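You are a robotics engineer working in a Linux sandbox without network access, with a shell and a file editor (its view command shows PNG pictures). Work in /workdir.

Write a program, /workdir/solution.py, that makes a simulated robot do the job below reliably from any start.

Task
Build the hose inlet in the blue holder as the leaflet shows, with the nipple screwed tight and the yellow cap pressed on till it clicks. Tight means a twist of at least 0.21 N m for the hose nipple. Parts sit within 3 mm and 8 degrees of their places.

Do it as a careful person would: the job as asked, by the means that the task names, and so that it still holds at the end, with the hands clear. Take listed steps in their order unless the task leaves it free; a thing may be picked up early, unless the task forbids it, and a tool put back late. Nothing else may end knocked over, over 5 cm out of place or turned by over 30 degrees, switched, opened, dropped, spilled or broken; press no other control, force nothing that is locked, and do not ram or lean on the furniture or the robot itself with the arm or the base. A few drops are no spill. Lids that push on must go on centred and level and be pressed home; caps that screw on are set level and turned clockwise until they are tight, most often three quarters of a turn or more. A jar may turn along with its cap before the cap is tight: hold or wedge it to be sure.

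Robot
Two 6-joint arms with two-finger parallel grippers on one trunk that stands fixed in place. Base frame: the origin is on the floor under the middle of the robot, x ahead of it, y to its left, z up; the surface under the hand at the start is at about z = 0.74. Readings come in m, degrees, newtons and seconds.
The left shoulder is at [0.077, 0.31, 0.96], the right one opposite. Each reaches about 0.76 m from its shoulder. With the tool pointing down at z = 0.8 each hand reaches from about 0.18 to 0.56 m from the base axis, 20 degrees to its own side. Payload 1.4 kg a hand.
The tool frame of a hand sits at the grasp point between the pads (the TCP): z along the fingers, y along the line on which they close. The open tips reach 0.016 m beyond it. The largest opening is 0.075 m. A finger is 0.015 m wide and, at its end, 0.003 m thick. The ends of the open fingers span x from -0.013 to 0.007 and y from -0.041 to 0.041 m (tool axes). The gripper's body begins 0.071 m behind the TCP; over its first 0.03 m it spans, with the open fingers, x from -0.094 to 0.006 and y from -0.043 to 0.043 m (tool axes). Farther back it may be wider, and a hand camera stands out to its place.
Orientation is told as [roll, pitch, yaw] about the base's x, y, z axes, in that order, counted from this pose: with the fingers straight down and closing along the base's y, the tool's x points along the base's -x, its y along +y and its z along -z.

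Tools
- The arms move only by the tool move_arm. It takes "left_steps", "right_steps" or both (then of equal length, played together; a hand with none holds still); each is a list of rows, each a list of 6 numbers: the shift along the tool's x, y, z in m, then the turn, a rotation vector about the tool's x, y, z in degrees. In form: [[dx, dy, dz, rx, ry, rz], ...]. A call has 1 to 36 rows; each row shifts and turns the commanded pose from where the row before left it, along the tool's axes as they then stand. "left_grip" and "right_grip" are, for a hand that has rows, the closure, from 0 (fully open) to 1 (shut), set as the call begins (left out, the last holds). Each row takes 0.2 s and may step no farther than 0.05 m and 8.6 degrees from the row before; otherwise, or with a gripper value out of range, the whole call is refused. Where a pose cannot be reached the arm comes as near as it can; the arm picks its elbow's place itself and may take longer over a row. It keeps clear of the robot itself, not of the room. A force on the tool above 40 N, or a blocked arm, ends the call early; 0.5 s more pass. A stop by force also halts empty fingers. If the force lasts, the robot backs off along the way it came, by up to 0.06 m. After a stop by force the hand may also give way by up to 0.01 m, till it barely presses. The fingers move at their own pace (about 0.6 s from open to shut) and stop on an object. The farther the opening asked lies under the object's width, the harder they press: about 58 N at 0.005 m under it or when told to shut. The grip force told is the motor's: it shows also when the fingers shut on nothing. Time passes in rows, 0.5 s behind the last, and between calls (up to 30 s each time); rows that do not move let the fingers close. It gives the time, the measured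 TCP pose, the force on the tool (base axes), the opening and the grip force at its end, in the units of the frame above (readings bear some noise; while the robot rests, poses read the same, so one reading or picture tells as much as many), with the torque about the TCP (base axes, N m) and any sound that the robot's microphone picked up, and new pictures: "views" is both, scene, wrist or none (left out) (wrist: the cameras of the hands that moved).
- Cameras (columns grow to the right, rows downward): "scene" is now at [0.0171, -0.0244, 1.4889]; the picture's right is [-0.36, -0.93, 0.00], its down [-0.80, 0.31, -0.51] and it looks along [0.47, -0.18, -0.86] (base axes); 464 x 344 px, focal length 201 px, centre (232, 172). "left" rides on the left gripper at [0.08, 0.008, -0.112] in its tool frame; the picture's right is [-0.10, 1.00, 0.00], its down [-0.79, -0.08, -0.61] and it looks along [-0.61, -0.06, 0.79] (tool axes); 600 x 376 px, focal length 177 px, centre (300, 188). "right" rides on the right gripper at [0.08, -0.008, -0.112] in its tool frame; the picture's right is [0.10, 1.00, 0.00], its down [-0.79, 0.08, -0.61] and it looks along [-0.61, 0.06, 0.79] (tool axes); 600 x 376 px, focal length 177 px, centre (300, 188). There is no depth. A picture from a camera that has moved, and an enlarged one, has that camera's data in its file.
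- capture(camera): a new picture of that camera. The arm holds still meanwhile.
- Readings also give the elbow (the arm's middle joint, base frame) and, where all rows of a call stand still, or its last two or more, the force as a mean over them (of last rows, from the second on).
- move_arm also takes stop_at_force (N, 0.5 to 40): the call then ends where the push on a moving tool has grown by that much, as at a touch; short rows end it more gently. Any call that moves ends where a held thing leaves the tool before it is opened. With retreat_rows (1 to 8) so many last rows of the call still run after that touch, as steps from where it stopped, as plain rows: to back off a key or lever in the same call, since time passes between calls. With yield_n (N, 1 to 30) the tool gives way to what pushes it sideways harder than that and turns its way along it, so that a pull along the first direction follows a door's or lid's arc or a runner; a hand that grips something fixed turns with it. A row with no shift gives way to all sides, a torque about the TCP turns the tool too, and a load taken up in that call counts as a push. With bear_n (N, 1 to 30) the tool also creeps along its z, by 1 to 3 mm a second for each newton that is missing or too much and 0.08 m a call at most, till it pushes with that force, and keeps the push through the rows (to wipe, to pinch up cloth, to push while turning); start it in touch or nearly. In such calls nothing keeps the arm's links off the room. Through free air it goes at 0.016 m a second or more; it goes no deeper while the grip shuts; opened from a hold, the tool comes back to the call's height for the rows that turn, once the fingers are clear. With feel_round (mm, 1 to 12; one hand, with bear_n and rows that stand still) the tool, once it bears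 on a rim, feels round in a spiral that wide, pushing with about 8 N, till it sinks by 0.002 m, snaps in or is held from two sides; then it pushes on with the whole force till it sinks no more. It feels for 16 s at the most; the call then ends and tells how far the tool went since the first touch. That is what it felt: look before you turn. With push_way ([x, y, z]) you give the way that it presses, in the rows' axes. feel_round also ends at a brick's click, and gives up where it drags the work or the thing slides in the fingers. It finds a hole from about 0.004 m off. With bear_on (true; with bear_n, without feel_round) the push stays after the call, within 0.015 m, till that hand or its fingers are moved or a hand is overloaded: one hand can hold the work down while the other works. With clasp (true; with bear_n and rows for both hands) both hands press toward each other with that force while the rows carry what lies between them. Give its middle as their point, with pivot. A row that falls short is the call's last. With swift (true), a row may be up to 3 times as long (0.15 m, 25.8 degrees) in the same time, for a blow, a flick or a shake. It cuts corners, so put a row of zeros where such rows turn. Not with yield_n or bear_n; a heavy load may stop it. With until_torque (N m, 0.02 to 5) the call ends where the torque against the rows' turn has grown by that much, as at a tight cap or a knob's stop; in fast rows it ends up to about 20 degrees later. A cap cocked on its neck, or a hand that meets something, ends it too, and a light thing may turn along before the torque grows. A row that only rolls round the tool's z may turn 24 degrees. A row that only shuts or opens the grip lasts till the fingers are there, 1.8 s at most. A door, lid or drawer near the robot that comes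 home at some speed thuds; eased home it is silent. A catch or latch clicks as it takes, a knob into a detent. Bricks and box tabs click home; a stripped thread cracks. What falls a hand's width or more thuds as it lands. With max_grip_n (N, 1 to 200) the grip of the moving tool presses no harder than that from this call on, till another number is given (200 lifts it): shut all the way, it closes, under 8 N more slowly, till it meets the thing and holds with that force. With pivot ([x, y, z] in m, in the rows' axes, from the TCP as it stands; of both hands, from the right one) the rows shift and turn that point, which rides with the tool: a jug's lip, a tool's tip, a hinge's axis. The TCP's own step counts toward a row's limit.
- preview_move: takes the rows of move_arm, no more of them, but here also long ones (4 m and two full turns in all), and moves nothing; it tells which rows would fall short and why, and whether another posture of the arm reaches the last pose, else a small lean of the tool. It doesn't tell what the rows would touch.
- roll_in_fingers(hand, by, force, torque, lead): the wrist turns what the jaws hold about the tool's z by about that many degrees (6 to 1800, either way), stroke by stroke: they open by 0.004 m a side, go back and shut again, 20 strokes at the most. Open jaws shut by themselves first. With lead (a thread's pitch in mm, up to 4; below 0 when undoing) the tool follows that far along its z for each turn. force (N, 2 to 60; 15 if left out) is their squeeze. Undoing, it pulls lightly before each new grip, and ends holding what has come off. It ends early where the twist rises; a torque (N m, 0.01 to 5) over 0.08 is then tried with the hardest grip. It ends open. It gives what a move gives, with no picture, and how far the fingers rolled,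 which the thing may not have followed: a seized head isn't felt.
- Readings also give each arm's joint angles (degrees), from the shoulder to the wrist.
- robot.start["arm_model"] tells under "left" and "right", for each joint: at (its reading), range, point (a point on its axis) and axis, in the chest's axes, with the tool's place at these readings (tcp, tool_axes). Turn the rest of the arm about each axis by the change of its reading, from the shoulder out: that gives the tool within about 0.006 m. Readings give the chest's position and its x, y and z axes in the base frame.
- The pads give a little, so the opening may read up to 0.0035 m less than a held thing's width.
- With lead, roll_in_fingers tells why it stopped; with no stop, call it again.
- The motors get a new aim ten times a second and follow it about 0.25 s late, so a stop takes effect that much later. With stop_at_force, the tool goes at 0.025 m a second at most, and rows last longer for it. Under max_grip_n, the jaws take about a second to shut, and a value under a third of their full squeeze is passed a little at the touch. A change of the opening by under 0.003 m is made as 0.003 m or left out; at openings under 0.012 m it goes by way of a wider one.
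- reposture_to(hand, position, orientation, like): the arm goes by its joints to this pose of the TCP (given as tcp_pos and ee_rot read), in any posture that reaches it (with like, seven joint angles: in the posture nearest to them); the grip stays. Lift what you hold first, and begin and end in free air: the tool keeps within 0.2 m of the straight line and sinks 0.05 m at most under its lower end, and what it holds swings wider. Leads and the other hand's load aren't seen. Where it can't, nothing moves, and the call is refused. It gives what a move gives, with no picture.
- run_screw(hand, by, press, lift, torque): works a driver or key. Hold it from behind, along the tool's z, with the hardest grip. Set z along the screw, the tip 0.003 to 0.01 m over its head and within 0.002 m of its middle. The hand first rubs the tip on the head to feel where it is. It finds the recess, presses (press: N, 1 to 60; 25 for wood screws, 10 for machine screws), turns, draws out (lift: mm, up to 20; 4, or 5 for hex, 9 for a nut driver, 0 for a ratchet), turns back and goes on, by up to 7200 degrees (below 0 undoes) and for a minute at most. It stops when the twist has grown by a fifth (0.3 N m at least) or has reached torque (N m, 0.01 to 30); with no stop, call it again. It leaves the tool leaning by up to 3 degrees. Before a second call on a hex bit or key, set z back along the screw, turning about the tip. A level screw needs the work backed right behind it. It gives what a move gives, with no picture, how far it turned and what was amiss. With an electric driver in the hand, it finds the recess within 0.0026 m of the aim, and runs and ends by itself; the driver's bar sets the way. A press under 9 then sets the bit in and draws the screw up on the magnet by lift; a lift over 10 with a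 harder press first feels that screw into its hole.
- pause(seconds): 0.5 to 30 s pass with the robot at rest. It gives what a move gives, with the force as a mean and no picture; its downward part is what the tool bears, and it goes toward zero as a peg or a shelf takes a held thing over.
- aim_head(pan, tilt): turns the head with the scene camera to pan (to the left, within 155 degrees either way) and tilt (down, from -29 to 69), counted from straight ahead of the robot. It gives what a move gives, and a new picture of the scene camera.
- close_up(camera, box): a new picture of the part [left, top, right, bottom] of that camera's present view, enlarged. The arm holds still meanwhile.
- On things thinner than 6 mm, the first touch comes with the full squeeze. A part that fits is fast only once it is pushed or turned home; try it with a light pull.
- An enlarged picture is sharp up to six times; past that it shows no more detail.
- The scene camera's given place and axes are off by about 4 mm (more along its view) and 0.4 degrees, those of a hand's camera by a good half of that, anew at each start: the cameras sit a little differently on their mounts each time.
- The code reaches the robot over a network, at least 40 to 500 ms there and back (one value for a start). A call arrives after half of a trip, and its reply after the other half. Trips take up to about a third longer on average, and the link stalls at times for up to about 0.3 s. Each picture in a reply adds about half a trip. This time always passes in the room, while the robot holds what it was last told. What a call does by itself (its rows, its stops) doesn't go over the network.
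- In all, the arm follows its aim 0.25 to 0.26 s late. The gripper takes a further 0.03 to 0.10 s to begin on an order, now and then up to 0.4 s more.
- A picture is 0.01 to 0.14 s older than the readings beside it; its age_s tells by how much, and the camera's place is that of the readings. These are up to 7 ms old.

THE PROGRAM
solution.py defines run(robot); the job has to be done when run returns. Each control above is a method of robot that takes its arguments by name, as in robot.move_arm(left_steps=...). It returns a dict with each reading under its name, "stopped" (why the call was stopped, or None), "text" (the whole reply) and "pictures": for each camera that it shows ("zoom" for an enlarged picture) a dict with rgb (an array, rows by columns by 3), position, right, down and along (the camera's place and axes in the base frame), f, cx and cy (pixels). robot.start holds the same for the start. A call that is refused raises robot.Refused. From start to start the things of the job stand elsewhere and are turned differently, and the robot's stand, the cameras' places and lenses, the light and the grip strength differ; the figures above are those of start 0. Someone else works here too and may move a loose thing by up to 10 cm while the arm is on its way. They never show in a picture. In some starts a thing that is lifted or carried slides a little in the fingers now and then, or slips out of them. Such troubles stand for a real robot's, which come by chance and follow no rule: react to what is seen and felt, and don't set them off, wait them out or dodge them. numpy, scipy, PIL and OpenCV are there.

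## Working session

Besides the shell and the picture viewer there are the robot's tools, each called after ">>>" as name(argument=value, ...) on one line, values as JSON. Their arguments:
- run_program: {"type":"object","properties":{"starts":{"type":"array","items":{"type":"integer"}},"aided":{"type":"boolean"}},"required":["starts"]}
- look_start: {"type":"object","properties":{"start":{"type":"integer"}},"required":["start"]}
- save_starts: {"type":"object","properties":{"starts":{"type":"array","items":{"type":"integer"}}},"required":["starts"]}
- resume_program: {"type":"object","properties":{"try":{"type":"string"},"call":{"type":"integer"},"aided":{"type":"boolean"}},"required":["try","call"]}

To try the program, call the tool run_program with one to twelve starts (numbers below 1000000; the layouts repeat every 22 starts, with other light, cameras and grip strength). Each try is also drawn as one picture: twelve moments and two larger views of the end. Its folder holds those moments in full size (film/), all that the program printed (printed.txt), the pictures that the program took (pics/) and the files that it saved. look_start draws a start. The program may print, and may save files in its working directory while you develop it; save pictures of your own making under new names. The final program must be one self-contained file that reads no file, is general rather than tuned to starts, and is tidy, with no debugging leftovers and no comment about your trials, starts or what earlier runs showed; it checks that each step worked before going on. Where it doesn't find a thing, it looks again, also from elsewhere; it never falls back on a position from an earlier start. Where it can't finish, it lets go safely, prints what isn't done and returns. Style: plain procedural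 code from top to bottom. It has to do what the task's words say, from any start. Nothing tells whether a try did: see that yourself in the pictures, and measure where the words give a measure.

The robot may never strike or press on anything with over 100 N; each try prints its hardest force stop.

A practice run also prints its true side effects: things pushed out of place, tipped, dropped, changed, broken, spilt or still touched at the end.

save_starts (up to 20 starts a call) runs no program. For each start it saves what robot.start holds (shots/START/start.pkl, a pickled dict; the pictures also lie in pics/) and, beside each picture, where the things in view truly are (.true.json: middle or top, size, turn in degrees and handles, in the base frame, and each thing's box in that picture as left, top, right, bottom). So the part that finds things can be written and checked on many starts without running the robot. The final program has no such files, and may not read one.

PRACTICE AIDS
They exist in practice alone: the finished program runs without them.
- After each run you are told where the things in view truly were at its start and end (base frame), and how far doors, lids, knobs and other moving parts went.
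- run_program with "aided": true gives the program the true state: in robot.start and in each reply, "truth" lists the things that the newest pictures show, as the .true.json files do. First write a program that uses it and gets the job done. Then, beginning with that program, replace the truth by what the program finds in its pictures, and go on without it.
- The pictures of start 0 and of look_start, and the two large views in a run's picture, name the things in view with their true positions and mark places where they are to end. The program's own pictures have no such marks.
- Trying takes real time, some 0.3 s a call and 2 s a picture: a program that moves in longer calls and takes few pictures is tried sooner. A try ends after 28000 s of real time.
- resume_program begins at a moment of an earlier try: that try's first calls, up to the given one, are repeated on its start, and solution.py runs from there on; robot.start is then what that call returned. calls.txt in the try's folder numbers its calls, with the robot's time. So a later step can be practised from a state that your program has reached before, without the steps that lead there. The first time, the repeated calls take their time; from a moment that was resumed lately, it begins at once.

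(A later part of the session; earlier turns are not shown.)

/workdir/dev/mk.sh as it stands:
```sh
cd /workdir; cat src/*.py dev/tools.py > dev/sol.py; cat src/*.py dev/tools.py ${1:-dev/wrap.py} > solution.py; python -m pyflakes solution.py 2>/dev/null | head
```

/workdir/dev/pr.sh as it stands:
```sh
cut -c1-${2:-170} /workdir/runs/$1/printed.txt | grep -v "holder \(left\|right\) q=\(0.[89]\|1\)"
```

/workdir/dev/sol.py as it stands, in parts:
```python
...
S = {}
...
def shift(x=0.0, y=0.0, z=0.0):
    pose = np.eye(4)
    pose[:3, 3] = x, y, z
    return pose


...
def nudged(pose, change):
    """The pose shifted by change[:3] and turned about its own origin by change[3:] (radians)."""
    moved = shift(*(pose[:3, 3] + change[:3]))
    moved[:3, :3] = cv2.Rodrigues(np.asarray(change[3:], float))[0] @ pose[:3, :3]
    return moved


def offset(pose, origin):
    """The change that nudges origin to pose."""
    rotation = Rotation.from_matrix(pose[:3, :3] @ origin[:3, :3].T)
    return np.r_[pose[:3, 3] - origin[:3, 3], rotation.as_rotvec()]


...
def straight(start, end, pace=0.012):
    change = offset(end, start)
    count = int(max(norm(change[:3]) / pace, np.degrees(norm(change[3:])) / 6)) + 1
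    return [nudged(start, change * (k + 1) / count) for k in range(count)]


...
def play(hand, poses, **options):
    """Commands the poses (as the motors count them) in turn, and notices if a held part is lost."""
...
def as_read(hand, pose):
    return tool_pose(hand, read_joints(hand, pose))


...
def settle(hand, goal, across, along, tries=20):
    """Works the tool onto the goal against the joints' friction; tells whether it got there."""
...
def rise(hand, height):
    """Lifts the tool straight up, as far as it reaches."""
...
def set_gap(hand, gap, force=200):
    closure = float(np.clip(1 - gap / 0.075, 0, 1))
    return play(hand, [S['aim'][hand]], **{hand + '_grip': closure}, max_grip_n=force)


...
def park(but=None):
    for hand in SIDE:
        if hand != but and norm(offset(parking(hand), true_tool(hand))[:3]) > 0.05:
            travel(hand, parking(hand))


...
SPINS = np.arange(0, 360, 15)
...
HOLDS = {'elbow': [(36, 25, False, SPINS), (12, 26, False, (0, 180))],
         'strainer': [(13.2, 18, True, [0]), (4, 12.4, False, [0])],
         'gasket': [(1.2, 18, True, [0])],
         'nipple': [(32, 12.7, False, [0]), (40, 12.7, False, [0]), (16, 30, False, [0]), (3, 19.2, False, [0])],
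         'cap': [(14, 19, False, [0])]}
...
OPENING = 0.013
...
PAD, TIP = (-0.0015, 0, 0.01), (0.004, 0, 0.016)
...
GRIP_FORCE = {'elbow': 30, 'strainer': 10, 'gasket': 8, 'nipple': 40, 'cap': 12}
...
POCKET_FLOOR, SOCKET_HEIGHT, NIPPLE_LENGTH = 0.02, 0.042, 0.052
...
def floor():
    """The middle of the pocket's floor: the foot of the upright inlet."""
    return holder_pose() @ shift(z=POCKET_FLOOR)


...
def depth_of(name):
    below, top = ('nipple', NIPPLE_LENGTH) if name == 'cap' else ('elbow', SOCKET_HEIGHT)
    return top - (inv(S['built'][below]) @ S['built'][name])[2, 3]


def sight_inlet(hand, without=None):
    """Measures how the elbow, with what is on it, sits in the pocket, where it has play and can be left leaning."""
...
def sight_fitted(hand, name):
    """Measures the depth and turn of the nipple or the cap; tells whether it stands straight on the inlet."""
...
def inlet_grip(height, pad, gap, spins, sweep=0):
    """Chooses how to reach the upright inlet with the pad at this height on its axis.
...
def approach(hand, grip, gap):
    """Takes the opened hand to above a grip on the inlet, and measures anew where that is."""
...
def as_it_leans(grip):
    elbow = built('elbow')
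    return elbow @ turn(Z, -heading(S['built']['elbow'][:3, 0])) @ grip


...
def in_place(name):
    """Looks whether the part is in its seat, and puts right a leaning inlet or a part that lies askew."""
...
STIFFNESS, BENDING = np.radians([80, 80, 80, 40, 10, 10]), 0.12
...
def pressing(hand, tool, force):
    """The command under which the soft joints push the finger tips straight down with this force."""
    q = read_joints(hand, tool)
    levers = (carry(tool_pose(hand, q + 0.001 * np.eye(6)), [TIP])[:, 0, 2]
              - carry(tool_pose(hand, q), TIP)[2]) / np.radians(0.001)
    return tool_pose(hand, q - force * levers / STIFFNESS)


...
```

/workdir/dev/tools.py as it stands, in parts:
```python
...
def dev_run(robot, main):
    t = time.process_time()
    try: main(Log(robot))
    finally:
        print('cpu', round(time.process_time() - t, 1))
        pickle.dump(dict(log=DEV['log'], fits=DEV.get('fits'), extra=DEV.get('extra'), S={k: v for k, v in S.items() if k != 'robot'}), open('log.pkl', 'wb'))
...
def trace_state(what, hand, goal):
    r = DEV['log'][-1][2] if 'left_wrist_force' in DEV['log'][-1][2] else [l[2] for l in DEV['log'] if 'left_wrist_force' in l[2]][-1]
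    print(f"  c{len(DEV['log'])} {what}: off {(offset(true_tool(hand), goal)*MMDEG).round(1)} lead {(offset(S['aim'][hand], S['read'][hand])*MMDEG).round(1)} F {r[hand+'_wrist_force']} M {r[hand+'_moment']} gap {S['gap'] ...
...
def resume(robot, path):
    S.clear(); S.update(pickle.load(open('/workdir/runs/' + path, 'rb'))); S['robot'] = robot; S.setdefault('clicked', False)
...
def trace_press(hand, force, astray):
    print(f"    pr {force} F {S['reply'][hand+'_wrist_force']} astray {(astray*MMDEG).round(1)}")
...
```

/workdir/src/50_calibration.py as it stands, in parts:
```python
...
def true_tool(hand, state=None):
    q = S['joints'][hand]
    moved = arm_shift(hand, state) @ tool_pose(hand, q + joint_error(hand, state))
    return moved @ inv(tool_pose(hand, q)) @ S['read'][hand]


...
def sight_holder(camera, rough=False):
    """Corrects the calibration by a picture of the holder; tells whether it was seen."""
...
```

```bash
cd /workdir; cat src/85_fastening.py src/90_main.py dev/tools.py dev/wrap.py
```

```text
# ---------------------------------------------------------------- screwing and pressing

TIGHT = 0.38
THREAD_DEPTH = 0.0075
# The joints' stiffness in N m per degree, and what the links bend on top of the joints' give.
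STIFFNESS, BENDING = np.radians([80, 80, 80, 40, 10, 10]), 0.12


def swing(hand, grip, start, end, lead=np.zeros(6), step=6):
    """Turns the tool about the inlet's axis, clockwise as the angle grows. Returns the twist that it meets."""
    angles = np.linspace(start, end, int(abs(end - start) / step) + 2)
    poses = [nudged(as_read(hand, floor() @ turn(Z, -angle) @ grip), lead) for angle in angles]
    reply = play(hand, straight(S['aim'][hand], poses[0]) + poses[1:])
    if halted(reply):
        raise Trouble('the hand was stopped while turning')
    return reply[hand + '_moment'][2]


def stroke(hand, grip, angles, press, step, limit=np.inf):
    """Turns what the fingers hold through the angles, keeping to its axis, unless the twist reaches the limit.

    Returns the twists that were read.
    """
    lead, twists = np.r_[0, 0, -press, 0, 0, 0], []
    for start, end in zip(angles, angles[1:]):
        twists.append(swing(hand, grip, start, end, lead, step))
        goal = floor() @ turn(Z, -end) @ grip
        lead[:2] = np.clip(lead[:2] + 0.5 * offset(goal, true_tool(hand))[:2], -0.006, 0.006)
        trace_twist(hand, goal)
        if np.mean(twists[-2:]) > limit and len(twists) > 1 or abs(S['gap'][hand] - S['width']) > 0.003:
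            break
    relax(hand)
    return twists


def nipple_yaw():
    return heading(S['built']['nipple'][:3, 0])


def run_down():
    """Screws the nipple in by its barb, which slips in the fingers before the thread could strip.

    Returns the twist that the hand reads while the nipple runs freely.
    """
    S['width'], first_depth = 0.0127, depth_of('nipple')
    hand, first, reach = inlet_grip(SOCKET_HEIGHT - first_depth + 0.038, PAD, 0.026, np.arange(0, 360, 10), 150)
    # The hexagon repeats every 60 degrees, so only other strokes show whether it has followed.
    sweep = max(angle for angle in (30, 40, 80, 90, 100, 140, 150) if angle <= reach)
    approach(hand, first, 0.026)
    settle(hand, as_it_leans(first), 0.002, 0.002)
    expected, twists = None, []
    for _ in range(2200 // sweep):
        if not (sight_holder(hand) and sight_fitted(hand, 'nipple')):
            raise Trouble('the nipple does not stand straight in the socket')
        trace_note('depth', depth_of('nipple'), 'behind', None if expected is None else wrapped(nipple_yaw() - expected, 60))
        if expected is not None and abs(wrapped(nipple_yaw() - expected, 60)) > 12 and depth_of('nipple') > THREAD_DEPTH:
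            let_go(hand, 0.02)
            return np.median(twists)
        grip = shift(z=first_depth - depth_of('nipple')) @ first
        settle(hand, floor() @ grip, 0.001, 0.0015, 6)
        set_gap(hand, 0, 35)
        twists += stroke(hand, grip, np.linspace(0, sweep, sweep // 35 + 2), 0.003, 6)
        expected = nipple_yaw() - sweep
        set_gap(hand, 0.026)
        swing(hand, grip, sweep, 0)
    raise Trouble('the nipple does not run down its thread')


def tighten(drag):
    """Takes the nipple by its hexagon and turns it until the twist has grown by TIGHT over the drag."""
    S['width'] = 0.026
    for _ in range(8):
        yaw = nipple_yaw()
        hand, grip, sweep = inlet_grip(SOCKET_HEIGHT - depth_of('nipple') + 0.02, PAD, 0.042,
                                       yaw + np.arange(30, 360, 60), 60)
        approach(hand, grip, 0.042)
        settle(hand, shift(z=0.012) @ as_it_leans(grip), 0.002, 0.002)
        if not (sight_holder(hand) and sight_fitted(hand, 'nipple')):
            raise Trouble('the hexagon is not to be seen')
        grip = turn(Z, wrapped(nipple_yaw() - yaw, 60)) @ grip
        settle(hand, floor() @ grip, 0.0007, 0.001, 10)
        set_gap(hand, 0)
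        trace_state('hex', hand, floor() @ grip)
        twists = [0, 0]
        if abs(S['gap'][hand] - 0.0254) < 0.0015:
            twists = stroke(hand, grip, np.arange(0, sweep - 5, 2), 0.001, 1, drag + TIGHT)
        set_gap(hand, 0.042)
        sight_fitted(hand, 'nipple')
        rise(hand, 0.05)
        if np.mean(twists[-2:]) > drag + TIGHT:
            print('The nipple is tightened to about %.2f N m.' % (np.mean(twists[-2:]) - drag))
            return
    raise Trouble('the nipple does not get tight')


def screw():
    tighten(run_down())


def pressing(hand, tool, force):
    """The command under which the soft joints push the finger tips straight down with this force."""
    q = read_joints(hand, tool)
    levers = (carry(tool_pose(hand, q + 0.001 * np.eye(6)), [TIP])[:, 0, 2]
              - carry(tool_pose(hand, q), TIP)[2]) / np.radians(0.001)
    return tool_pose(hand, q - force * levers / STIFFNESS)


def press():
    """Presses the cap down with the shut finger tips, harder and harder until it clicks."""
    S['width'] = 0
    height = SOCKET_HEIGHT - depth_of('nipple') + NIPPLE_LENGTH - depth_of('cap') + 0.021
    hand, grip, _ = inlet_grip(height, TIP, 0, SPINS)
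    approach(hand, grip, 0)
    settle(hand, shift(z=0.012) @ as_it_leans(grip), 0.002, 0.002)
    sight_holder(hand)
    settle(hand, shift(z=0.004) @ floor() @ grip, 0.001, 0.002)
    tool = floor() @ grip
    lead = offset(S['aim'][hand], S['read'][hand]) * [1, 1, 0, 0, 0, 0]
    for force in (0, 3, 6, 10, 14, 18, 22, 25, 28, 30, 32, 33, 34, 34, 34, 35, 36, 38, 40):
        command = pressing(hand, tool, force)
        reply = play(hand, straight(S['aim'][hand], nudged(command, lead), 0.004))
        astray = offset(true_tool(hand), tool) - BENDING * offset(command, pressing(hand, tool, 0))
        trace_press(hand, force, astray)
        if S['clicked'] or halted(reply) or norm(astray[:2]) > 0.006 or astray[2] < -0.015:
            break
        lead[:2] -= 0.4 * astray[:2]
    if not halted(reply):
        play(hand, straight(S['aim'][hand], as_read(hand, tool), 0.006))
    rise(hand, 0.03)
    if not S['clicked']:
        raise Trouble('the cap has not clicked')


def fasten(name, action):
    """Puts the part in and makes it fast, trying again after each setback."""
    for _ in range(4):
        install(name)
        try:
            action()
            if in_place(name):
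                return
        except Trouble as trouble:
            recover(trouble)
    raise Trouble('the ' + name + ' could not be made fast')


# ---------------------------------------------------------------- the job

def prepare(robot):
    S.update(robot=robot, held={}, things={}, built={}, last={}, failed=[], trying=None, width=0, clicked=False,
             lens=dict(robot.start['pictures']))
    start_calibration(robot.start)
    for hand in SIDE:
        play(hand, by_joints(hand, joints_for(hand, S['aim'][hand]), joints_for(hand, parking(hand)), 0.04))
    find_fixtures()
    survey(['board'], 0.55)
    survey(ORDER)
    for hand in SIDE:
        calibrate(hand)


def run(robot):
    steps = [('elbow into the holder', lambda: install('elbow')),
             ('strainer into the elbow', lambda: install('strainer')),
             ('gasket onto the strainer', lambda: install('gasket')),
             ('nipple screwed tight', lambda: fasten('nipple', screw)),
             ('cap pressed on', lambda: fasten('cap', press))]
    try:
        prepare(robot)
        make_room()
        while steps:
            steps[0][1]()
            print('Done:', steps.pop(0)[0])
            trace_save(steps)
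    except (Trouble, Impasse) as trouble:
        print('Given up:', trouble)
        print('Not done:', ', '.join(words for words, _ in steps))
    try:
        park()
    except Trouble as trouble:
        print('The hands are not parked:', trouble)


# ---- development only
import pickle, sys, time
np.set_printoptions(precision=3, suppress=True, linewidth=200)
MMDEG = np.array([1e3, 1e3, 1e3, 57.3, 57.3, 57.3])
DEV = dict(log=[], n=0, save=True, cap=1100, fitcap=330)
def trace(what, view, shape, pose, covers, quality, change=None):
    DEV['n'] += 1
    print(f"  [{DEV['n']}] c{len(DEV['log'])} {what} {view['camera']} q={quality:.2f}", '' if change is None else (change*MMDEG).round(1))
    if not DEV['save']: return
    img = view['rgb'].copy()
    for _, _, places, _ in outline(view, shape, pose, covers):
        for u, v in places: img[int(v), int(u)] = (255, 0, 255)
    cv2.putText(img, f"{DEV['n']} {what} {quality:.2f}", (4, 16), 0, 0.55, (255, 255, 0), 1)
    cv2.imwrite(f"fit_{DEV['n']:03d}.jpg", img[..., ::-1], [cv2.IMWRITE_JPEG_QUALITY, 92])
    DEV.setdefault('fits', []).append(dict(n=DEV['n'], what=what, view=dict(view), pose=pose, covers=list(covers), q=quality, call=len(DEV['log']),
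        tool=None if view['camera']=='scene' else true_tool(view['camera']), holder=holder_pose()))
class Log:
    def __init__(s, robot):
        s.r = robot; s.start = robot.start; s.Refused = robot.Refused
    def __getattr__(s, n):
        f = getattr(s.r, n)
        def g(**k):
            if len(DEV['log']) > DEV['cap'] or DEV['n'] > DEV['fitcap']: raise RuntimeError('dev cap')
            r = f(**k)
            DEV['log'].append((n, k, {a: b for a, b in r.items() if a != 'pictures'}))
            odd = [l for l in r['text'].split('\n') if not l.startswith(('t:', 'left_', 'right_', 'chest', 'head pan', 'stops so far')) and 'times; it has' not in l and 'joints allow' not in l]
            if odd or r['stopped']: print(f"  c{len(DEV['log'])} {n} !!", (r['stopped'] or '')[:90], [o[:120] for o in odd if not o.startswith('stopped')])
            return r
        return g
def dev_run(robot, main):
    t = time.process_time()
    try: main(Log(robot))
    finally:
        print('cpu', round(time.process_time() - t, 1))
        pickle.dump(dict(log=DEV['log'], fits=DEV.get('fits'), extra=DEV.get('extra'), S={k: v for k, v in S.items() if k != 'robot'}), open('log.pkl', 'wb'))
def trace_plan(name, total, n, station, grip, rank, a, b):
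    print(f"  plan {name} cost {total:.1f} st {station}/{n} rank {rank} slant {np.degrees(np.arctan2(-grip[2,0],-grip[2,2])):.0f} from {a[:3,3].round(3)} tilt {angle_between(a[:3,2],-Z):.0f} to {b[:3,3].round(3)} tilt {angle_between(b[:3,2],-Z):.0f}")
def trace_note(*a):
    print(f"c{len(DEV['log'])} NOTE", *[x.round(4) if isinstance(x,np.ndarray) else round(x,4) if isinstance(x,float) else x for x in a])
def trace_state(what, hand, goal):
    r = DEV['log'][-1][2] if 'left_wrist_force' in DEV['log'][-1][2] else [l[2] for l in DEV['log'] if 'left_wrist_force' in l[2]][-1]
    print(f"  c{len(DEV['log'])} {what}: off {(offset(true_tool(hand), goal)*MMDEG).round(1)} lead {(offset(S['aim'][hand], S['read'][hand])*MMDEG).round(1)} F {r[hand+'_wrist_force']} M {r[hand+'_moment']} gap {S['gap'][hand]} grip {r[hand+'_gripper_force']}")
def save_state(tag):
    pickle.dump({k: v for k, v in S.items() if k != 'robot'}, open(f'state_{tag}.pkl', 'wb')); print('STATE', tag, 'call', len(DEV['log']))
def resume(robot, path):
    S.clear(); S.update(pickle.load(open('/workdir/runs/' + path, 'rb'))); S['robot'] = robot; S.setdefault('clicked', False)
def trace_socket(name, view, shows, ring, outside):
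    DEV['n'] += 1
    print(f"  [{DEV['n']}] c{len(DEV['log'])} socket {name} ring {shows[ring].mean():.2f} outside {shows[outside].mean():.3f}")
    img = view['rgb'].copy(); k = np.ones((3, 3), np.uint8)
    for m, c in ((ring, (255, 0, 255)), (outside, (0, 255, 255)), (shows, (255, 255, 255))):
        m = m.astype(np.uint8); img[(m - cv2.erode(m, k)) > 0] = c
    cv2.putText(img, f"{DEV['n']} {name} {shows[ring].mean():.2f} {shows[outside].mean():.3f}", (4, 16), 0, 0.55, (255, 255, 0), 1)
    cv2.imwrite(f"fit_{DEV['n']:03d}.jpg", img[..., ::-1], [cv2.IMWRITE_JPEG_QUALITY, 92])
    DEV.setdefault('extra', []).append((name, dict(view), built('elbow') @ shift(z=SOCKET_HEIGHT), DEV['n']))
def trace_twist(hand, goal):
    o = offset(true_tool(hand), goal) * MMDEG
    print(f"    tw M {S['reply'][hand+'_moment'][2]:.2f} off {o[:3].round(1)} lag {o[5]:.1f} gap {S['gap'][hand]}")
def trace_press(hand, force, astray):
    print(f"    pr {force} F {S['reply'][hand+'_wrist_force']} astray {(astray*MMDEG).round(1)}")
def trace_save(steps):
    save_state(str(len(steps)))
_run = run
def run(robot):
    dev_run(robot, _run)
    sys.stdout.flush()
```

```bash
cd /workdir; for r in 035_start0 035_start1 035_start4; do echo == $r; grep -n "STATE 1" runs/$r/printed.txt; sh dev/pr.sh $r 200 | sed -n '/STATE 1/,$p' | grep -A60 "inlet_grip" | tail -45; done
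```

```text
== 035_start0
254:STATE 1 call 461
c514 NOTE inlet_grip right tilt 20.0 sweep 0
  [152] c520 inlet right q=0.89 [ 0.6 -0.6 -0.   0.1  0.  -1.2]
    pr 0 F [1.3, 0.3, 0.6] astray [-0.2 -0.   0.7  0.2 -0.1  0.1]
  c526 move_arm !!  ['heard: snap']
    pr 3 F [-0.9, -1.0, 1.7] astray [-0.1 -0.3  0.8 -0.1  0.1  0.2]
  [155] c533 inlet right q=0.92 [ 0.6 -0.6 -0.   0.  -0.  -1.8]
  [156] c534 fitted cap right q=1.00 [ 0.2 -0.5 69.2  0.5  0.4 -2.3]
c534 NOTE cap seated leans False
Done: cap pressed on
STATE 0 call 534
cpu 53.6
== 035_start1
268:STATE 1 call 490
c557 NOTE inlet_grip right tilt 5.0 sweep 0
  [174] c561 inlet right q=0.96 [-0.3 -0.1  0.  -0.  -0.1 -2.4]
    pr 0 F [1.2, 1.0, 0.3] astray [-0.2 -1.  -1.1  0.   0.1 -0.1]
    pr 3 F [0.7, 0.5, 2.8] astray [ 0.  -0.9 -0.7 -0.2  0.2  0.2]
    pr 6 F [-4.8, -3.3, 4.2] astray [-0.4  0.4 -0.5 -0.2  0.3  0.3]
    pr 10 F [1.2, 1.6, 9.5] astray [ 1.2 -0.5  0.8  0.  -0.   0.2]
  c569 move_arm !!  ['heard: snap']
    pr 14 F [1.8, 0.9, 13.8] astray [ 1.3 -0.1  0.5  0.1  0.1  0.2]
  [177] c575 inlet right q=0.95 [ 0.  -0.2 -0.   0.   0.  -2.2]
  [178] c576 fitted cap right q=1.00 [ 0.5 -0.6 68.3  0.6  0.5 -0.6]
c576 NOTE cap seated leans False
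Done: cap pressed on
STATE 0 call 576
cpu 74.4
== 035_start4
271:STATE 1 call 506
c560 NOTE inlet_grip left tilt 10.0 sweep 0
  [164] c564 inlet left q=0.79 [-0.1  0.2 -0.  -0.  -0.1 -2.5]
    pr 0 F [0.2, -1.0, 0.4] astray [-0.4 -0.7  2.2  0.2  0.3  0.2]
    pr 3 F [-3.5, 2.0, 1.9] astray [-0.3  0.  -0.6  0.1  0.1  0. ]
    pr 6 F [1.3, -1.9, 6.5] astray [ 0.2 -1.3  0.  -0.1 -0.2 -0.2]
    pr 10 F [-1.5, 1.5, 8.5] astray [ 0.2 -0.7 -0.2  0.1 -0.3 -0.1]
  c575 move_arm !!  ['heard: snap']
    pr 14 F [-0.6, -0.2, 12.2] astray [ 1.2 -1.3  0.3 -0.3 -0.3  0.1]
  [167] c581 inlet left q=0.91 [ 0.   0.   0.  -0.  -0.1 -2.1]
  [168] c582 fitted cap left q=1.00 [-0.7 -0.6 68.4  0.4 -0.5  3.2]
c582 NOTE cap seated leans False
Done: cap pressed on
STATE 0 call 582
cpu 69.1
```

```bash
cd /workdir; sh dev/pr.sh 035_start0 200 | sed -n '/STATE 1/,$p'; python - <<'E'
import pickle
d=pickle.load(open('runs/035_start0/log.pkl','rb'))
for i in range(519,530):
    n,k,r=d['log'][i]
    print(i+1,n,{a:(b if 'steps' not in a else len(b)) for a,b in k.items()})
    if i==525: print(r['text'])
    else: print(r.get('right_tcp_pos'), r.get('right_wrist_force'))
E
```

```text
STATE 1 call 461
  plan cap cost 2.5 st 1/2 rank 0 slant 30 from [0.521 0.048 0.762] tilt 30 to [ 0.497 -0.047  0.852] tilt 30
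  [132] c466 cap left q=1.00 [-1.4  6.   0.2 -0.1 -0.  -0.6]
  [133] c469 cap left q=1.00 [ 0.6  1.9 -0.1  0.   0.   2. ]
  c472 at grip: off [ 0.2 -0.5  0.6 -0.1 -0.3  0. ] lead [-1.7  1.4 -3.9  0.4  0.4 -0.4] F [1.6, 0.1, 0.1] M [0.02, 0.0, 0.03] gap 0.0312 grip 0.0
  c473 gripped: off [-1.   0.1 -2.2  0.1 -0.1 -0.4] lead [-0.5  0.8 -1.1  0.2  0.1  0. ] F [0.4, -0.9, -0.4] M [0.01, 0.04, 0.01] gap 0.0188 grip 12.8
  [134] c477 held cap left q=0.91 [-0.5  0.3  0.  -0.1  0.6  0.2]
  [135] c479 held cap left q=1.00 [-0.5  0.2  0.  -0.2 -0.4  0.6]
  [137] c481 held cap left q=1.00 [ 0.5 -0.4 -0.  -0.3 -0.7  0. ]
  [138] c482 inlet left q=0.87 [-0.1 -0.2  0.  -0.  -0.1 -2.4]
  [140] c486 held cap left q=1.00 [ 0.2 -0.  -0.  -0.2  0.1  0.1]
  [141] c487 inlet left q=0.85 [-0.5 -0.2 -0.  -0.  -0.1 -2.5]
  c487 line_up 0.0090: off [ 0.  -2.1  1.9  0.1 -0.2 -0.3] lead [-1.7  0.3 -3.3  0.2  0.4  0. ] F [-0.6, 0.1, -0.4] M [-0.02, -0.02, -0.02] gap 0.019 grip 10.7
  [143] c490 held cap left q=1.00 [ 0.   0.  -0.  -0.  -0.   0.1]
  [144] c491 inlet left q=0.89 [-0.6 -0.2 -0.  -0.  -0.1 -2.5]
  c491 line_up 0.0090: off [-0.8 -1.4 -1.   0.2 -0.1 -0.2] lead [-1.2  0.5 -1.5  0.   0.4  0.1] F [2.1, -1.4, 0.7] M [0.01, 0.02, -0.01] gap 0.019 grip 10.4
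  [146] c495 held cap left q=1.00 [-0.1  0.  -0.1  0.1 -0.1  0.3]
  [147] c496 inlet left q=0.90 [-0.3 -0.2  0.  -0.  -0.1 -2.5]
  c496 line_up 0.0030: off [ 0.5 -0.2 -0.9 -0.2 -0.1  0. ] lead [-0.7  0.6 -0.4  0.   0.2 -0. ] F [1.9, -1.9, 0.7] M [0.03, 0.02, 0.0] gap 0.019 grip 10.4
  c499 depth 0.001: off [ 0.7  0.3  0.6 -0.2 -0.1  0.1] lead [-0.6 -0.8 -1.4 -0.1  0.1 -0.2] F [-4.7, 3.8, -1.3] M [-0.05, -0.02, 0.03] gap 0.019 grip 10.1
  c501 depth 0.005: off [-0.6  0.1 -4.2 -0.1 -0.1  0. ] lead [-0.1  0.2 -4.1  0.3  0.4 -0.2] F [-0.3, 0.0, 1.3] M [-0.01, 0.06, -0.01] gap 0.019 grip 10.8
  c503 depth 0.009: off [-0.8  0.4 -9.6  0.1  0.2  0. ] lead [ 1.1 -0.4 -3.1  0.   0.1 -0.2] F [-1.9, 2.1, -0.2] M [-0.02, -0.03, 0.01] gap 0.019 grip 10.8
  c504 depth 0.013: off [ -0.6   0.5 -12.2   0.2   0.3   0. ] lead [ 1.4 -0.8 -2.5 -0.2 -0.1 -0.3] F [-1.3, 0.1, 1.2] M [0.02, 0.02, 0.01] gap 0.019 grip 10.1
  c505 depth 0.017: off [  0.6   0.1 -15.9  -0.1   0.2   0. ] lead [ 0.6 -0.8 -2.1  0.  -0.3 -0.3] F [2.9, -1.6, 3.8] M [0.02, 0.07, 0.02] gap 0.019 grip 10.4
  [149] c513 inlet left q=0.77 [ 1.  -0.9  0.  -0.  -0.  -1.7]
  [150] c514 fitted cap left q=1.00 [-0.6 -0.4 69.3  0.4 -0.5 -2. ]
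c514 NOTE cap seated leans False
c514 NOTE inlet_grip right tilt 20.0 sweep 0
  [152] c520 inlet right q=0.89 [ 0.6 -0.6 -0.   0.1  0.  -1.2]
    pr 0 F [1.3, 0.3, 0.6] astray [-0.2 -0.   0.7  0.2 -0.1  0.1]
  c526 move_arm !!  ['heard: snap']
    pr 3 F [-0.9, -1.0, 1.7] astray [-0.1 -0.3  0.8 -0.1  0.1  0.2]
  [155] c533 inlet right q=0.92 [ 0.6 -0.6 -0.   0.  -0.  -1.8]
  [156] c534 fitted cap right q=1.00 [ 0.2 -0.5 69.2  0.5  0.4 -2.3]
c534 NOTE cap seated leans False
Done: cap pressed on
STATE 0 call 534
cpu 53.6
520 close_up {'camera': 'right', 'box': [206, 42, 402, 165]}
None None
521 move_arm {'right_steps': 5}
[0.4993, -0.0561, 0.8794] [-0.1, 0.1, 0.3]
522 close_up {'camera': 'right', 'box': [218, 36, 392, 145]}
None None
523 move_arm {'right_steps': 2}
[0.5004, -0.0555, 0.8725] [0.5, -0.3, 1.4]
524 move_arm {'right_steps': 1}
[0.4996, -0.0555, 0.8694] [0.8, 0.5, 0.5]
525 move_arm {'right_steps': 1}
[0.4997, -0.0555, 0.8661] [1.3, 0.3, 0.6]
526 move_arm {'right_steps': 4}
t: 683.1
left_tcp_pos: [0.2025, 0.5475, 0.9725]
left_ee_rot: [0.0, 1.0, 45.6]
left_wrist_force: [0.4, 0.4, -0.1]
left_moment: [0.02, 0.01, -0.02]
left_finger_gap: 0.032
left_gripper_force: 0.1
left_joint angles: [-58.0, 13.2, 0.0, 91.7, 76.0, 90.2, -12.5]
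left_elbow: [0.102, 0.368, 1.2169]
right_tcp_pos: [0.4992, -0.0561, 0.8649]
right_ee_rot: [1.7, -17.0, 29.6]
right_wrist_force: [-0.9, -1.0, 1.7]
right_moment: [-0.01, 0.0, -0.03]
right_finger_gap: 0.0
right_gripper_force: 44.7
right_joint angles: [28.5, 50.3, 0.0, 58.3, 54.4, 88.0, -1.1]
right_elbow: [0.2561, -0.194, 1.1289]
right joints allow a turn about the tool's z of: [120.0, -120.0]
chest position: [0.0001, 0.0001, 0.96]
chest axes: [[1.0, 0.0, 0.0], [0.0, 1.0, 0.0], [0.0, 0.0, 1.0]]
head pan, tilt: [-3.0, 58.0]
heard: snap
527 move_arm {'right_steps': 3}
[0.5001, -0.0555, 0.8661] [-0.4, -0.7, 0.0]
528 move_arm {'right_steps': 2}
[0.5, -0.0556, 0.8709] [-0.7, -1.1, 0.1]
529 move_arm {'right_steps': 1}
[0.5, -0.0549, 0.8717] [5.6, 1.8, 0.7]
530 move_arm {'right_steps': 5}
[0.4995, -0.0565, 0.8934] [-0.6, -0.9, -0.4]
```

```bash
cd /workdir; ls runs/035_start0 | grep -v fit_; ls runs/035_start0/film; tail -5 runs/035_start0/calls.txt; grep -n "heard" runs/03[0-9]*/printed.txt | head -30
```

```text
calls.txt
film
film.png
log.pkl
pics
printed.txt
solution.py
state_0.pkl
state_1.pkl
state_2.pkl
state_3.pkl
state_4.pkl
00_0s.png
01_23s.png
02_64s.png
03_90s.png
04_131s.png
05_168s.png
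06_231s.png
07_294s.png
08_405s.png
09_500s.png
10_651s.png
11_697s.png
531 688.5 s move_arm
532 688.6 s close_up
533 688.8 s close_up
534 689.2 s close_up
535 696.5 s move_arm
runs/034_start2/printed.txt:62:  c122 move_arm !!  ['heard: snap']
runs/035_start0/printed.txt:291:  c526 move_arm !!  ['heard: snap']
runs/035_start1/printed.txt:316:  c569 move_arm !!  ['heard: snap']
runs/035_start4/printed.txt:307:  c575 move_arm !!  ['heard: snap']
```

```bash
cd /workdir; cat > dev/exp20.py <<'E'
def rest(robot):
    resume(robot, '035_start0/state_0.pkl')
    S['width'] = 0
    height = SOCKET_HEIGHT - depth_of('nipple') + NIPPLE_LENGTH - depth_of('cap') + 0.021
    print('depths', depth_of('nipple'), depth_of('cap'))
    hand, grip, _ = inlet_grip(height, TIP, 0, SPINS)
    approach(hand, grip, 0)
    for top in (4, 8, 14, 22, 30):
        settle(hand, shift(z=0.012) @ as_it_leans(grip), 0.002, 0.002)
        sight_holder(hand); sight_fitted(hand, 'cap')
        settle(hand, shift(z=0.004) @ floor() @ grip, 0.001, 0.002)
        tool = floor() @ grip
        lead = offset(S['aim'][hand], S['read'][hand]) * [1, 1, 0, 0, 0, 0]
        for force in [f for f in (0, 2, 4, 6, 8, 11, 14, 18, 22, 25, 28, 30) if f <= top]:
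            command = pressing(hand, tool, force)
            reply = play(hand, straight(S['aim'][hand], nudged(command, lead), 0.004))
            astray = offset(true_tool(hand), tool) - BENDING * offset(command, pressing(hand, tool, 0))
            trace_press(hand, force, astray)
            lead[:2] -= 0.4 * astray[:2]
        sight_holder(hand); sight_fitted(hand, 'cap')
        play(hand, straight(S['aim'][hand], as_read(hand, tool), 0.006))
    rise(hand, 0.03)
    in_place('cap')
    park()
def run(robot):
    dev_run(robot, rest)
E
sh dev/mk.sh dev/exp20.py
```

```text
(no output)
```

>>> resume_program(try="035_start0", call=534)

```text
start 0: the program ran to its end; ended at 793 s after 102 calls; force stops 0; side effects: none; picture: runs/036_start0/film.png
truly, at the start (base frame, m): inlet elbow middle [0.29, -0.135, 0.761], turned 155.0 degrees; mesh strainer middle [0.514, -0.152, 0.747], turned 26.0 degrees; fibre gasket middle [0.456, 0.179, 0.761], turned -129.0 degrees; hose nipple middle [0.426, -0.035, 0.753], turned 34.0 degrees; dust cap middle [0.523, 0.05, 0.75], turned -175.0 degrees; inlet parts board middle [0.456, 0.179, 0.751], turned -129.0 degrees
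truly, at the end (base frame, m): inlet elbow middle [0.5, -0.062, 0.781], turned -91.0 degrees; mesh strainer middle [0.501, -0.05, 0.783], turned 37.0 degrees; hose nipple middle [0.5, -0.05, 0.819], turned -69.0 degrees; dust cap middle [0.5, -0.05, 0.839], turned -174.0 degrees
0] astray [ 0.6  1.5  3.3  0.2 -0.7  0.2]
    pr 14 F [-1.8, -0.7, 14.1] astray [ 2.2  0.5  3.7  0.  -0.7  0.1]
  [13] c48 holder right q=0.97 [-0.8 -2.2 -1.9 -0.2  0.3 -0.1]
  [14] c49 fitted cap right q=1.00 [ 0.1 -0.2 69.3  0.2  0.1  1.4]
  [15] c54 holder right q=0.97 [ 1.4  1.1  1.9  0.3 -0.3  0. ]
  [16] c55 fitted cap right q=1.00 [-0.  -0.5 69.4  0.5  0.4  1.6]
    pr 0 F [0.6, -0.1, 0.6] astray [ 0.9  0.3  2.7  0.1 -0.3  0.1]
    pr 2 F [0.3, 0.4, 3.7] astray [ 0.7 -0.4  0.4  0.2 -0.3 -0. ]
    pr 4 F [-0.2, 0.2, 4.2] astray [ 0.9 -0.1  0.9  0.1 -0.3  0.1]
    pr 6 F [0.4, -1.5, 6.4] astray [ 0.9 -0.   1.5  0.2 -0.5  0.1]
    pr 8 F [-1.2, -0.6, 7.2] astray [ 0.9  0.4  2.   0.5 -0.7  0.3]
    pr 11 F [0.4, 0.0, 11.4] astray [ 1.6  0.6  3.   0.5 -1.   0.1]
    pr 14 F [-0.7, 0.4, 13.8] astray [ 2.2  0.8  3.9  0.5 -1.2  0.1]
    pr 18 F [-1.8, 0.2, 18.7] astray [ 2.6  1.1  4.8  0.6 -1.6  0.2]
    pr 22 F [-3.5, -1.3, 20.6] astray [ 3.1  1.9  5.6  0.6 -2.   0.3]
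  [17] c67 holder right q=0.97 [-2.7 -1.8 -3.2 -0.4  0.5  0.1]
  [18] c68 fitted cap right q=1.00 [-0.4 -0.2 69.4  0.1  0.2  3.4]
  [19] c72 holder right q=0.96 [ 2.   1.5  2.1  0.4 -0.3 -0. ]
  [20] c73 fitted cap right q=1.00 [-0.6 -0.7 69.7  0.3  0.3  2.4]
    pr 0 F [0.3, 0.6, 2.1] astray [ 0.7 -0.2  2.4  0.2 -0.1  0.1]
    pr 2 F [-5.4, -2.3, 0.5] astray [-0.7  1.2  0.7  0.1 -0.1  0.3]
    pr 4 F [-0.4, 0.2, 4.9] astray [ 0.8 -0.3  1.4  0.2 -0.   0.1]
    pr 6 F [0.4, 0.6, 6.7] astray [ 1.   0.1  2.   0.3 -0.5  0.2]
    pr 8 F [0.5, 0.4, 8.3] astray [ 1.3  0.2  2.4  0.3 -0.5  0.2]
    pr 11 F [-1.1, -1.6, 10.4] astray [ 1.5  0.6  3.3  0.5 -0.8  0.2]
    pr 14 F [-1.3, -0.8, 13.4] astray [ 2.   0.6  4.1  0.6 -1.1  0.1]
    pr 18 F [-1.0, -0.2, 17.8] astray [ 2.9  1.   5.1  0.6 -1.4  0.1]
    pr 22 F [-1.1, -0.1, 21.5] astray [ 3.6  1.3  6.3  0.9 -2.   0.2]
    pr 25 F [-2.6, -1.1, 25.2] astray [ 2.7  1.   5.5  0.7 -2.   0.3]
    pr 28 F [-2.2, -1.9, 26.7] astray [ 2.1  1.2  2.6  0.7 -2.   0.3]
    pr 30 F [-2.5, -1.1, 27.9] astray [ 2.8  0.3  1.6  0.8 -2.1  0.1]
  [21] c91 holder right q=0.05 [-0.3  0.2  0.4  1.3  1.4  0.6]
  [22] c92 holder right q=0.94 [ -6.8  -5.7 -10.8  -1.    1.3   0.1]
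  [23] c93 fitted cap right q=1.00 [-0.5 -0.  68.6  0.3  0.1  4.9]
  [24] c99 holder right q=0.94 [ 0.6  4.2  3.8  0.3 -0.4  0.3]
  [25] c100 inlet right q=0.89 [ 0.1 -0.3  0.   0.  -0.  -0.7]
  [26] c101 fitted cap right q=1.00 [ 0.2 -0.6 69.4  0.6  0.4  6.1]
c101 NOTE cap seated leans False
cpu 3.4
```

```bash
cd /workdir; head -40 runs/036_start0/printed.txt | cut -c1-150; cat > dev/exp21.py <<'E'
def rest(robot):
    resume(robot, '035_start0/state_0.pkl')
    name = 'cap'
    height, width = HOLDS[name][0][:2]
    S['width'] = width / 1000
    height = (inv(S['built']['elbow']) @ S['built'][name])[2, 3] + height / 1000
    hand, grip, _ = inlet_grip(height, PAD, S['width'] + OPENING, SPINS)
    approach(hand, grip, S['width'] + OPENING)
    settle(hand, shift(z=0.02) @ as_it_leans(grip), 0.002, 0.002)
    settle(hand, as_it_leans(grip), 0.001, 0.001)
    set_gap(hand, 0, GRIP_FORCE[name])
    settle(hand, shift(z=0.008) @ floor() @ grip, 0.001, 0.001, 8)
    trace_state('pulled', hand, floor() @ grip)
    S['robot'].capture(camera=hand)
    sight_holder(hand)
    sight_inlet(hand)
def run(robot):
    dev_run(robot, rest)
E
sh dev/mk.sh dev/exp21.py
```

```text
depths 0.008661115781065064 0.016178212248783075
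c0 NOTE inlet_grip right tilt 20.0 sweep 0
  [1] c3 holder right q=0.95 [ 1.3 -2.3 -0.3 -0.1  0.1 -0.3]
  [2] c4 inlet right q=0.90 [ 0.7 -0.4 -0.   0.   0.1 -1.3]
  [3] c6 holder right q=0.96 [-0.3  0.3 -0.2 -0.   0.   0. ]
  [4] c7 fitted cap right q=1.00 [ 0.4 -0.2 69.6  0.5  0.4 -2.1]
    pr 0 F [2.3, 0.5, 0.8] astray [-0.3 -1.2  0.1 -0.1 -0.   0. ]
    pr 2 F [-4.5, -2.7, 1.4] astray [-0.8  0.2  0.4  0.  -0.2  0.1]
    pr 4 F [-1.4, -0.7, 3.4] astray [ 0.1 -0.6  0.9 -0.   0.1  0.1]
  [5] c13 holder right q=0.97 [-0.4  0.4 -0.6 -0.1  0.1  0. ]
  [6] c14 fitted cap right q=1.00 [ 0.  -0.5 69.5  0.4  0.4 -1.1]
  [7] c21 holder right q=0.97 [-0.1  1.   0.6  0.1 -0.   0. ]
  [8] c22 fitted cap right q=1.00 [-0.3 -0.7 69.6  0.5  0.4  0.1]
    pr 0 F [4.8, 2.2, 0.4] astray [ 0.6  0.4  3.   0.3 -0.4  0. ]
    pr 2 F [0.3, 1.0, 2.8] astray [-0.  -0.5  0.6 -0.1 -0.1 -0.2]
    pr 4 F [3.6, 1.7, 4.4] astray [ 0.2 -0.   1.6  0.  -0.3 -0.1]
    pr 6 F [-3.3, -2.0, 5.5] astray [ 0.9 -1.1  1.4  0.  -0.3 -0.3]
    pr 8 F [-1.8, -0.7, 7.5] astray [ 0.4  0.7  2.2 -0.1 -0.4 -0. ]
  [9] c31 holder right q=0.95 [-1.2  0.4 -1.1 -0.1  0.1  0.1]
  [10] c32 fitted cap right q=1.00 [-0.2 -0.6 69.4  0.4  0.2 -1. ]
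  [11] c36 holder right q=0.96 [ 1.2 -0.4  1.1  0.2 -0.1 -0.1]
  [12] c37 fitted cap right q=1.00 [ 0.3 -0.3 69.5  0.4  0.5 -0.2]
    pr 0 F [-4.3, -1.9, 0.1] astray [ 0.5 -0.4  1.9  0.3 -0.2  0. ]
    pr 2 F [0.9, 0.8, 2.7] astray [ 0.2 -0.2  0.5  0.1  0.1  0.1]
    pr 4 F [0.1, -0.1, 3.6] astray [ 0.5 -0.4  1.   0.1 -0.1 -0. ]
    pr 6 F [-5.0, -0.7, 4.6] astray [ 0.7 -0.1  1.3  0.1 -0.2  0.1]
    pr 8 F [-4.1, -3.0, 6.7] astray [ 0.9  0.   1.9  0.2 -0.4  0.1]
    pr 11 F [2.1, 0.7, 11.0] astray [ 0.6  1.5  3.3  0.2 -0.7  0.2]
    pr 14 F [-1.8, -0.7, 14.1] astray [ 2.2  0.5  3.7  0.  -0.7  0.1]
  [13] c48 holder right q=0.97 [-0.8 -2.2 -1.9 -0.2  0.3 -0.1]
  [14] c49 fitted cap right q=1.00 [ 0.1 -0.2 69.3  0.2  0.1  1.4]
  [15] c54 holder right q=0.97 [ 1.4  1.1  1.9  0.3 -0.3  0. ]
  [16] c55 fitted cap right q=1.00 [-0.  -0.5 69.4  0.5  0.4  1.6]
    pr 0 F [0.6, -0.1, 0.6] astray [ 0.9  0.3  2.7  0.1 -0.3  0.1]
    pr 2 F [0.3, 0.4, 3.7] astray [ 0.7 -0.4  0.4  0.2 -0.3 -0. ]
    pr 4 F [-0.2, 0.2, 4.2] astray [ 0.9 -0.1  0.9  0.1 -0.3  0.1]
    pr 6 F [0.4, -1.5, 6.4] astray [ 0.9 -0.   1.5  0.2 -0.5  0.1]
    pr 8 F [-1.2, -0.6, 7.2] astray [ 0.9  0.4  2.   0.5 -0.7  0.3]
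    pr 11 F [0.4, 0.0, 11.4] astray [ 1.6  0.6  3.   0.5 -1.   0.1]
    pr 14 F [-0.7, 0.4, 13.8] astray [ 2.2  0.8  3.9  0.5 -1.2  0.1]
```

>>> resume_program(try="035_start0", call=534)

```text
start 0: the program ran to its end; ended at 703 s after 17 calls; force stops 0; side effects: inlet cap is still touched; picture: runs/037_start0/film.png
truly, at the start (base frame, m): inlet elbow middle [0.29, -0.135, 0.761], turned 155.0 degrees; mesh strainer middle [0.514, -0.152, 0.747], turned 26.0 degrees; fibre gasket middle [0.456, 0.179, 0.761], turned -129.0 degrees; hose nipple middle [0.426, -0.035, 0.753], turned 34.0 degrees; dust cap middle [0.523, 0.05, 0.75], turned -175.0 degrees; inlet parts board middle [0.456, 0.179, 0.751], turned -129.0 degrees
truly, at the end (base frame, m): inlet elbow middle [0.5, -0.063, 0.789], turned -92.0 degrees; hose nipple middle [0.5, -0.05, 0.828], turned -70.0 degrees; dust cap middle [0.5, -0.051, 0.847], turned -175.0 degrees; inlet parts board middle [0.455, 0.179, 0.751], turned -129.0 degrees; leaflet middle [0.822, 0.044, 0.873], turned -93.0 degrees
c0 NOTE inlet_grip right tilt 15.0 sweep 0
  [1] c3 holder right q=0.90 [ 1.5 -1.7  0.3  0.  -0.  -0.2]
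  [2] c4 inlet right q=0.91 [ 0.7 -0.4  0.   0.   0.  -1.6]
  c14 pulled: off [-0.  -0.3  8.9 -0.1  0.5 -0.1] lead [ 2.2  0.7  6.4  0.2 -1.3  0.2] F [4.5, 1.6, -2.5] M [0.03, 0.06, 0.0] gap 0.0186 grip 9.2
  c15 capture !!  ['taken']
  [3] c16 holder right q=0.90 [-0.   1.   0.3 -0.1 -0.1  0.1]
  [4] c17 inlet right q=0.67 [ 0.3  0.5  1.2 -4.3 -2.9 -0.9]
cpu 1.5
```

```bash
cd /workdir; sh dev/pr.sh 035_start3 160 | sed -n '/STATE 2/,$p' | head -50; ls runs/035_start3/*.jpg | tail -5
```

```text
STATE 2 call 199
Trying again: there is no way to take the nipple
  [73] c202 board scene q=0.90 
  [74] c203 cap scene q=0.99 
  [75] c205 nipple scene q=0.92 
  [76] c207 sought nipple left q=0.91 
  [77] c208 sought nipple left q=0.89 
Trying again: there is no way to take the nipple
  [78] c211 board scene q=0.89 
  [79] c212 cap scene q=0.98 
  [80] c214 nipple scene q=0.92 
  [81] c216 sought nipple left q=0.86 
  [82] c217 sought nipple left q=0.88 
Trying again: there is no way to take the nipple
  [83] c220 board scene q=0.89 
  [84] c221 cap scene q=0.98 
  [85] c223 nipple scene q=0.92 
  [86] c225 sought nipple left q=0.90 
  [87] c226 sought nipple left q=0.88 
Trying again: there is no way to take the nipple
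  [88] c229 board scene q=0.89 
  [89] c230 cap scene q=0.98 
  [90] c232 nipple scene q=0.92 
  [91] c234 sought nipple left q=0.86 
  [92] c235 sought nipple left q=0.89 
Trying again: there is no way to take the nipple
  [93] c238 board scene q=0.89 
  [94] c239 cap scene q=0.98 
  [95] c241 nipple scene q=0.92 
  [96] c243 sought nipple left q=0.85 
  [97] c244 sought nipple left q=0.90 
Trying again: there is no way to take the nipple
  [98] c247 board scene q=0.89 
  [99] c248 cap scene q=0.98 
  [100] c250 nipple scene q=0.92 
  [101] c252 sought nipple left q=0.90 
  [102] c253 sought nipple left q=0.88 
Trying again: there is no way to take the nipple
  [103] c256 board scene q=0.89 
  [104] c257 cap scene q=0.98 
  [105] c259 nipple scene q=0.92 
  [106] c261 sought nipple left q=0.85 
  [107] c262 sought nipple left q=0.88 
Trying again: there is no way to take the nipple
  [108] c265 board scene q=0.89 
  [109] c266 cap scene q=0.98 
  [110] c268 nipple scene q=0.92 
  [111] c270 sought nipple left q=0.86 
  [112] c271 sought nipple left q=0.88 
Trying again: there is no way to take the nipple
runs/035_start3/fit_143.jpg
runs/035_start3/fit_144.jpg
runs/035_start3/fit_145.jpg
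runs/035_start3/fit_146.jpg
runs/035_start3/fit_147.jpg
```

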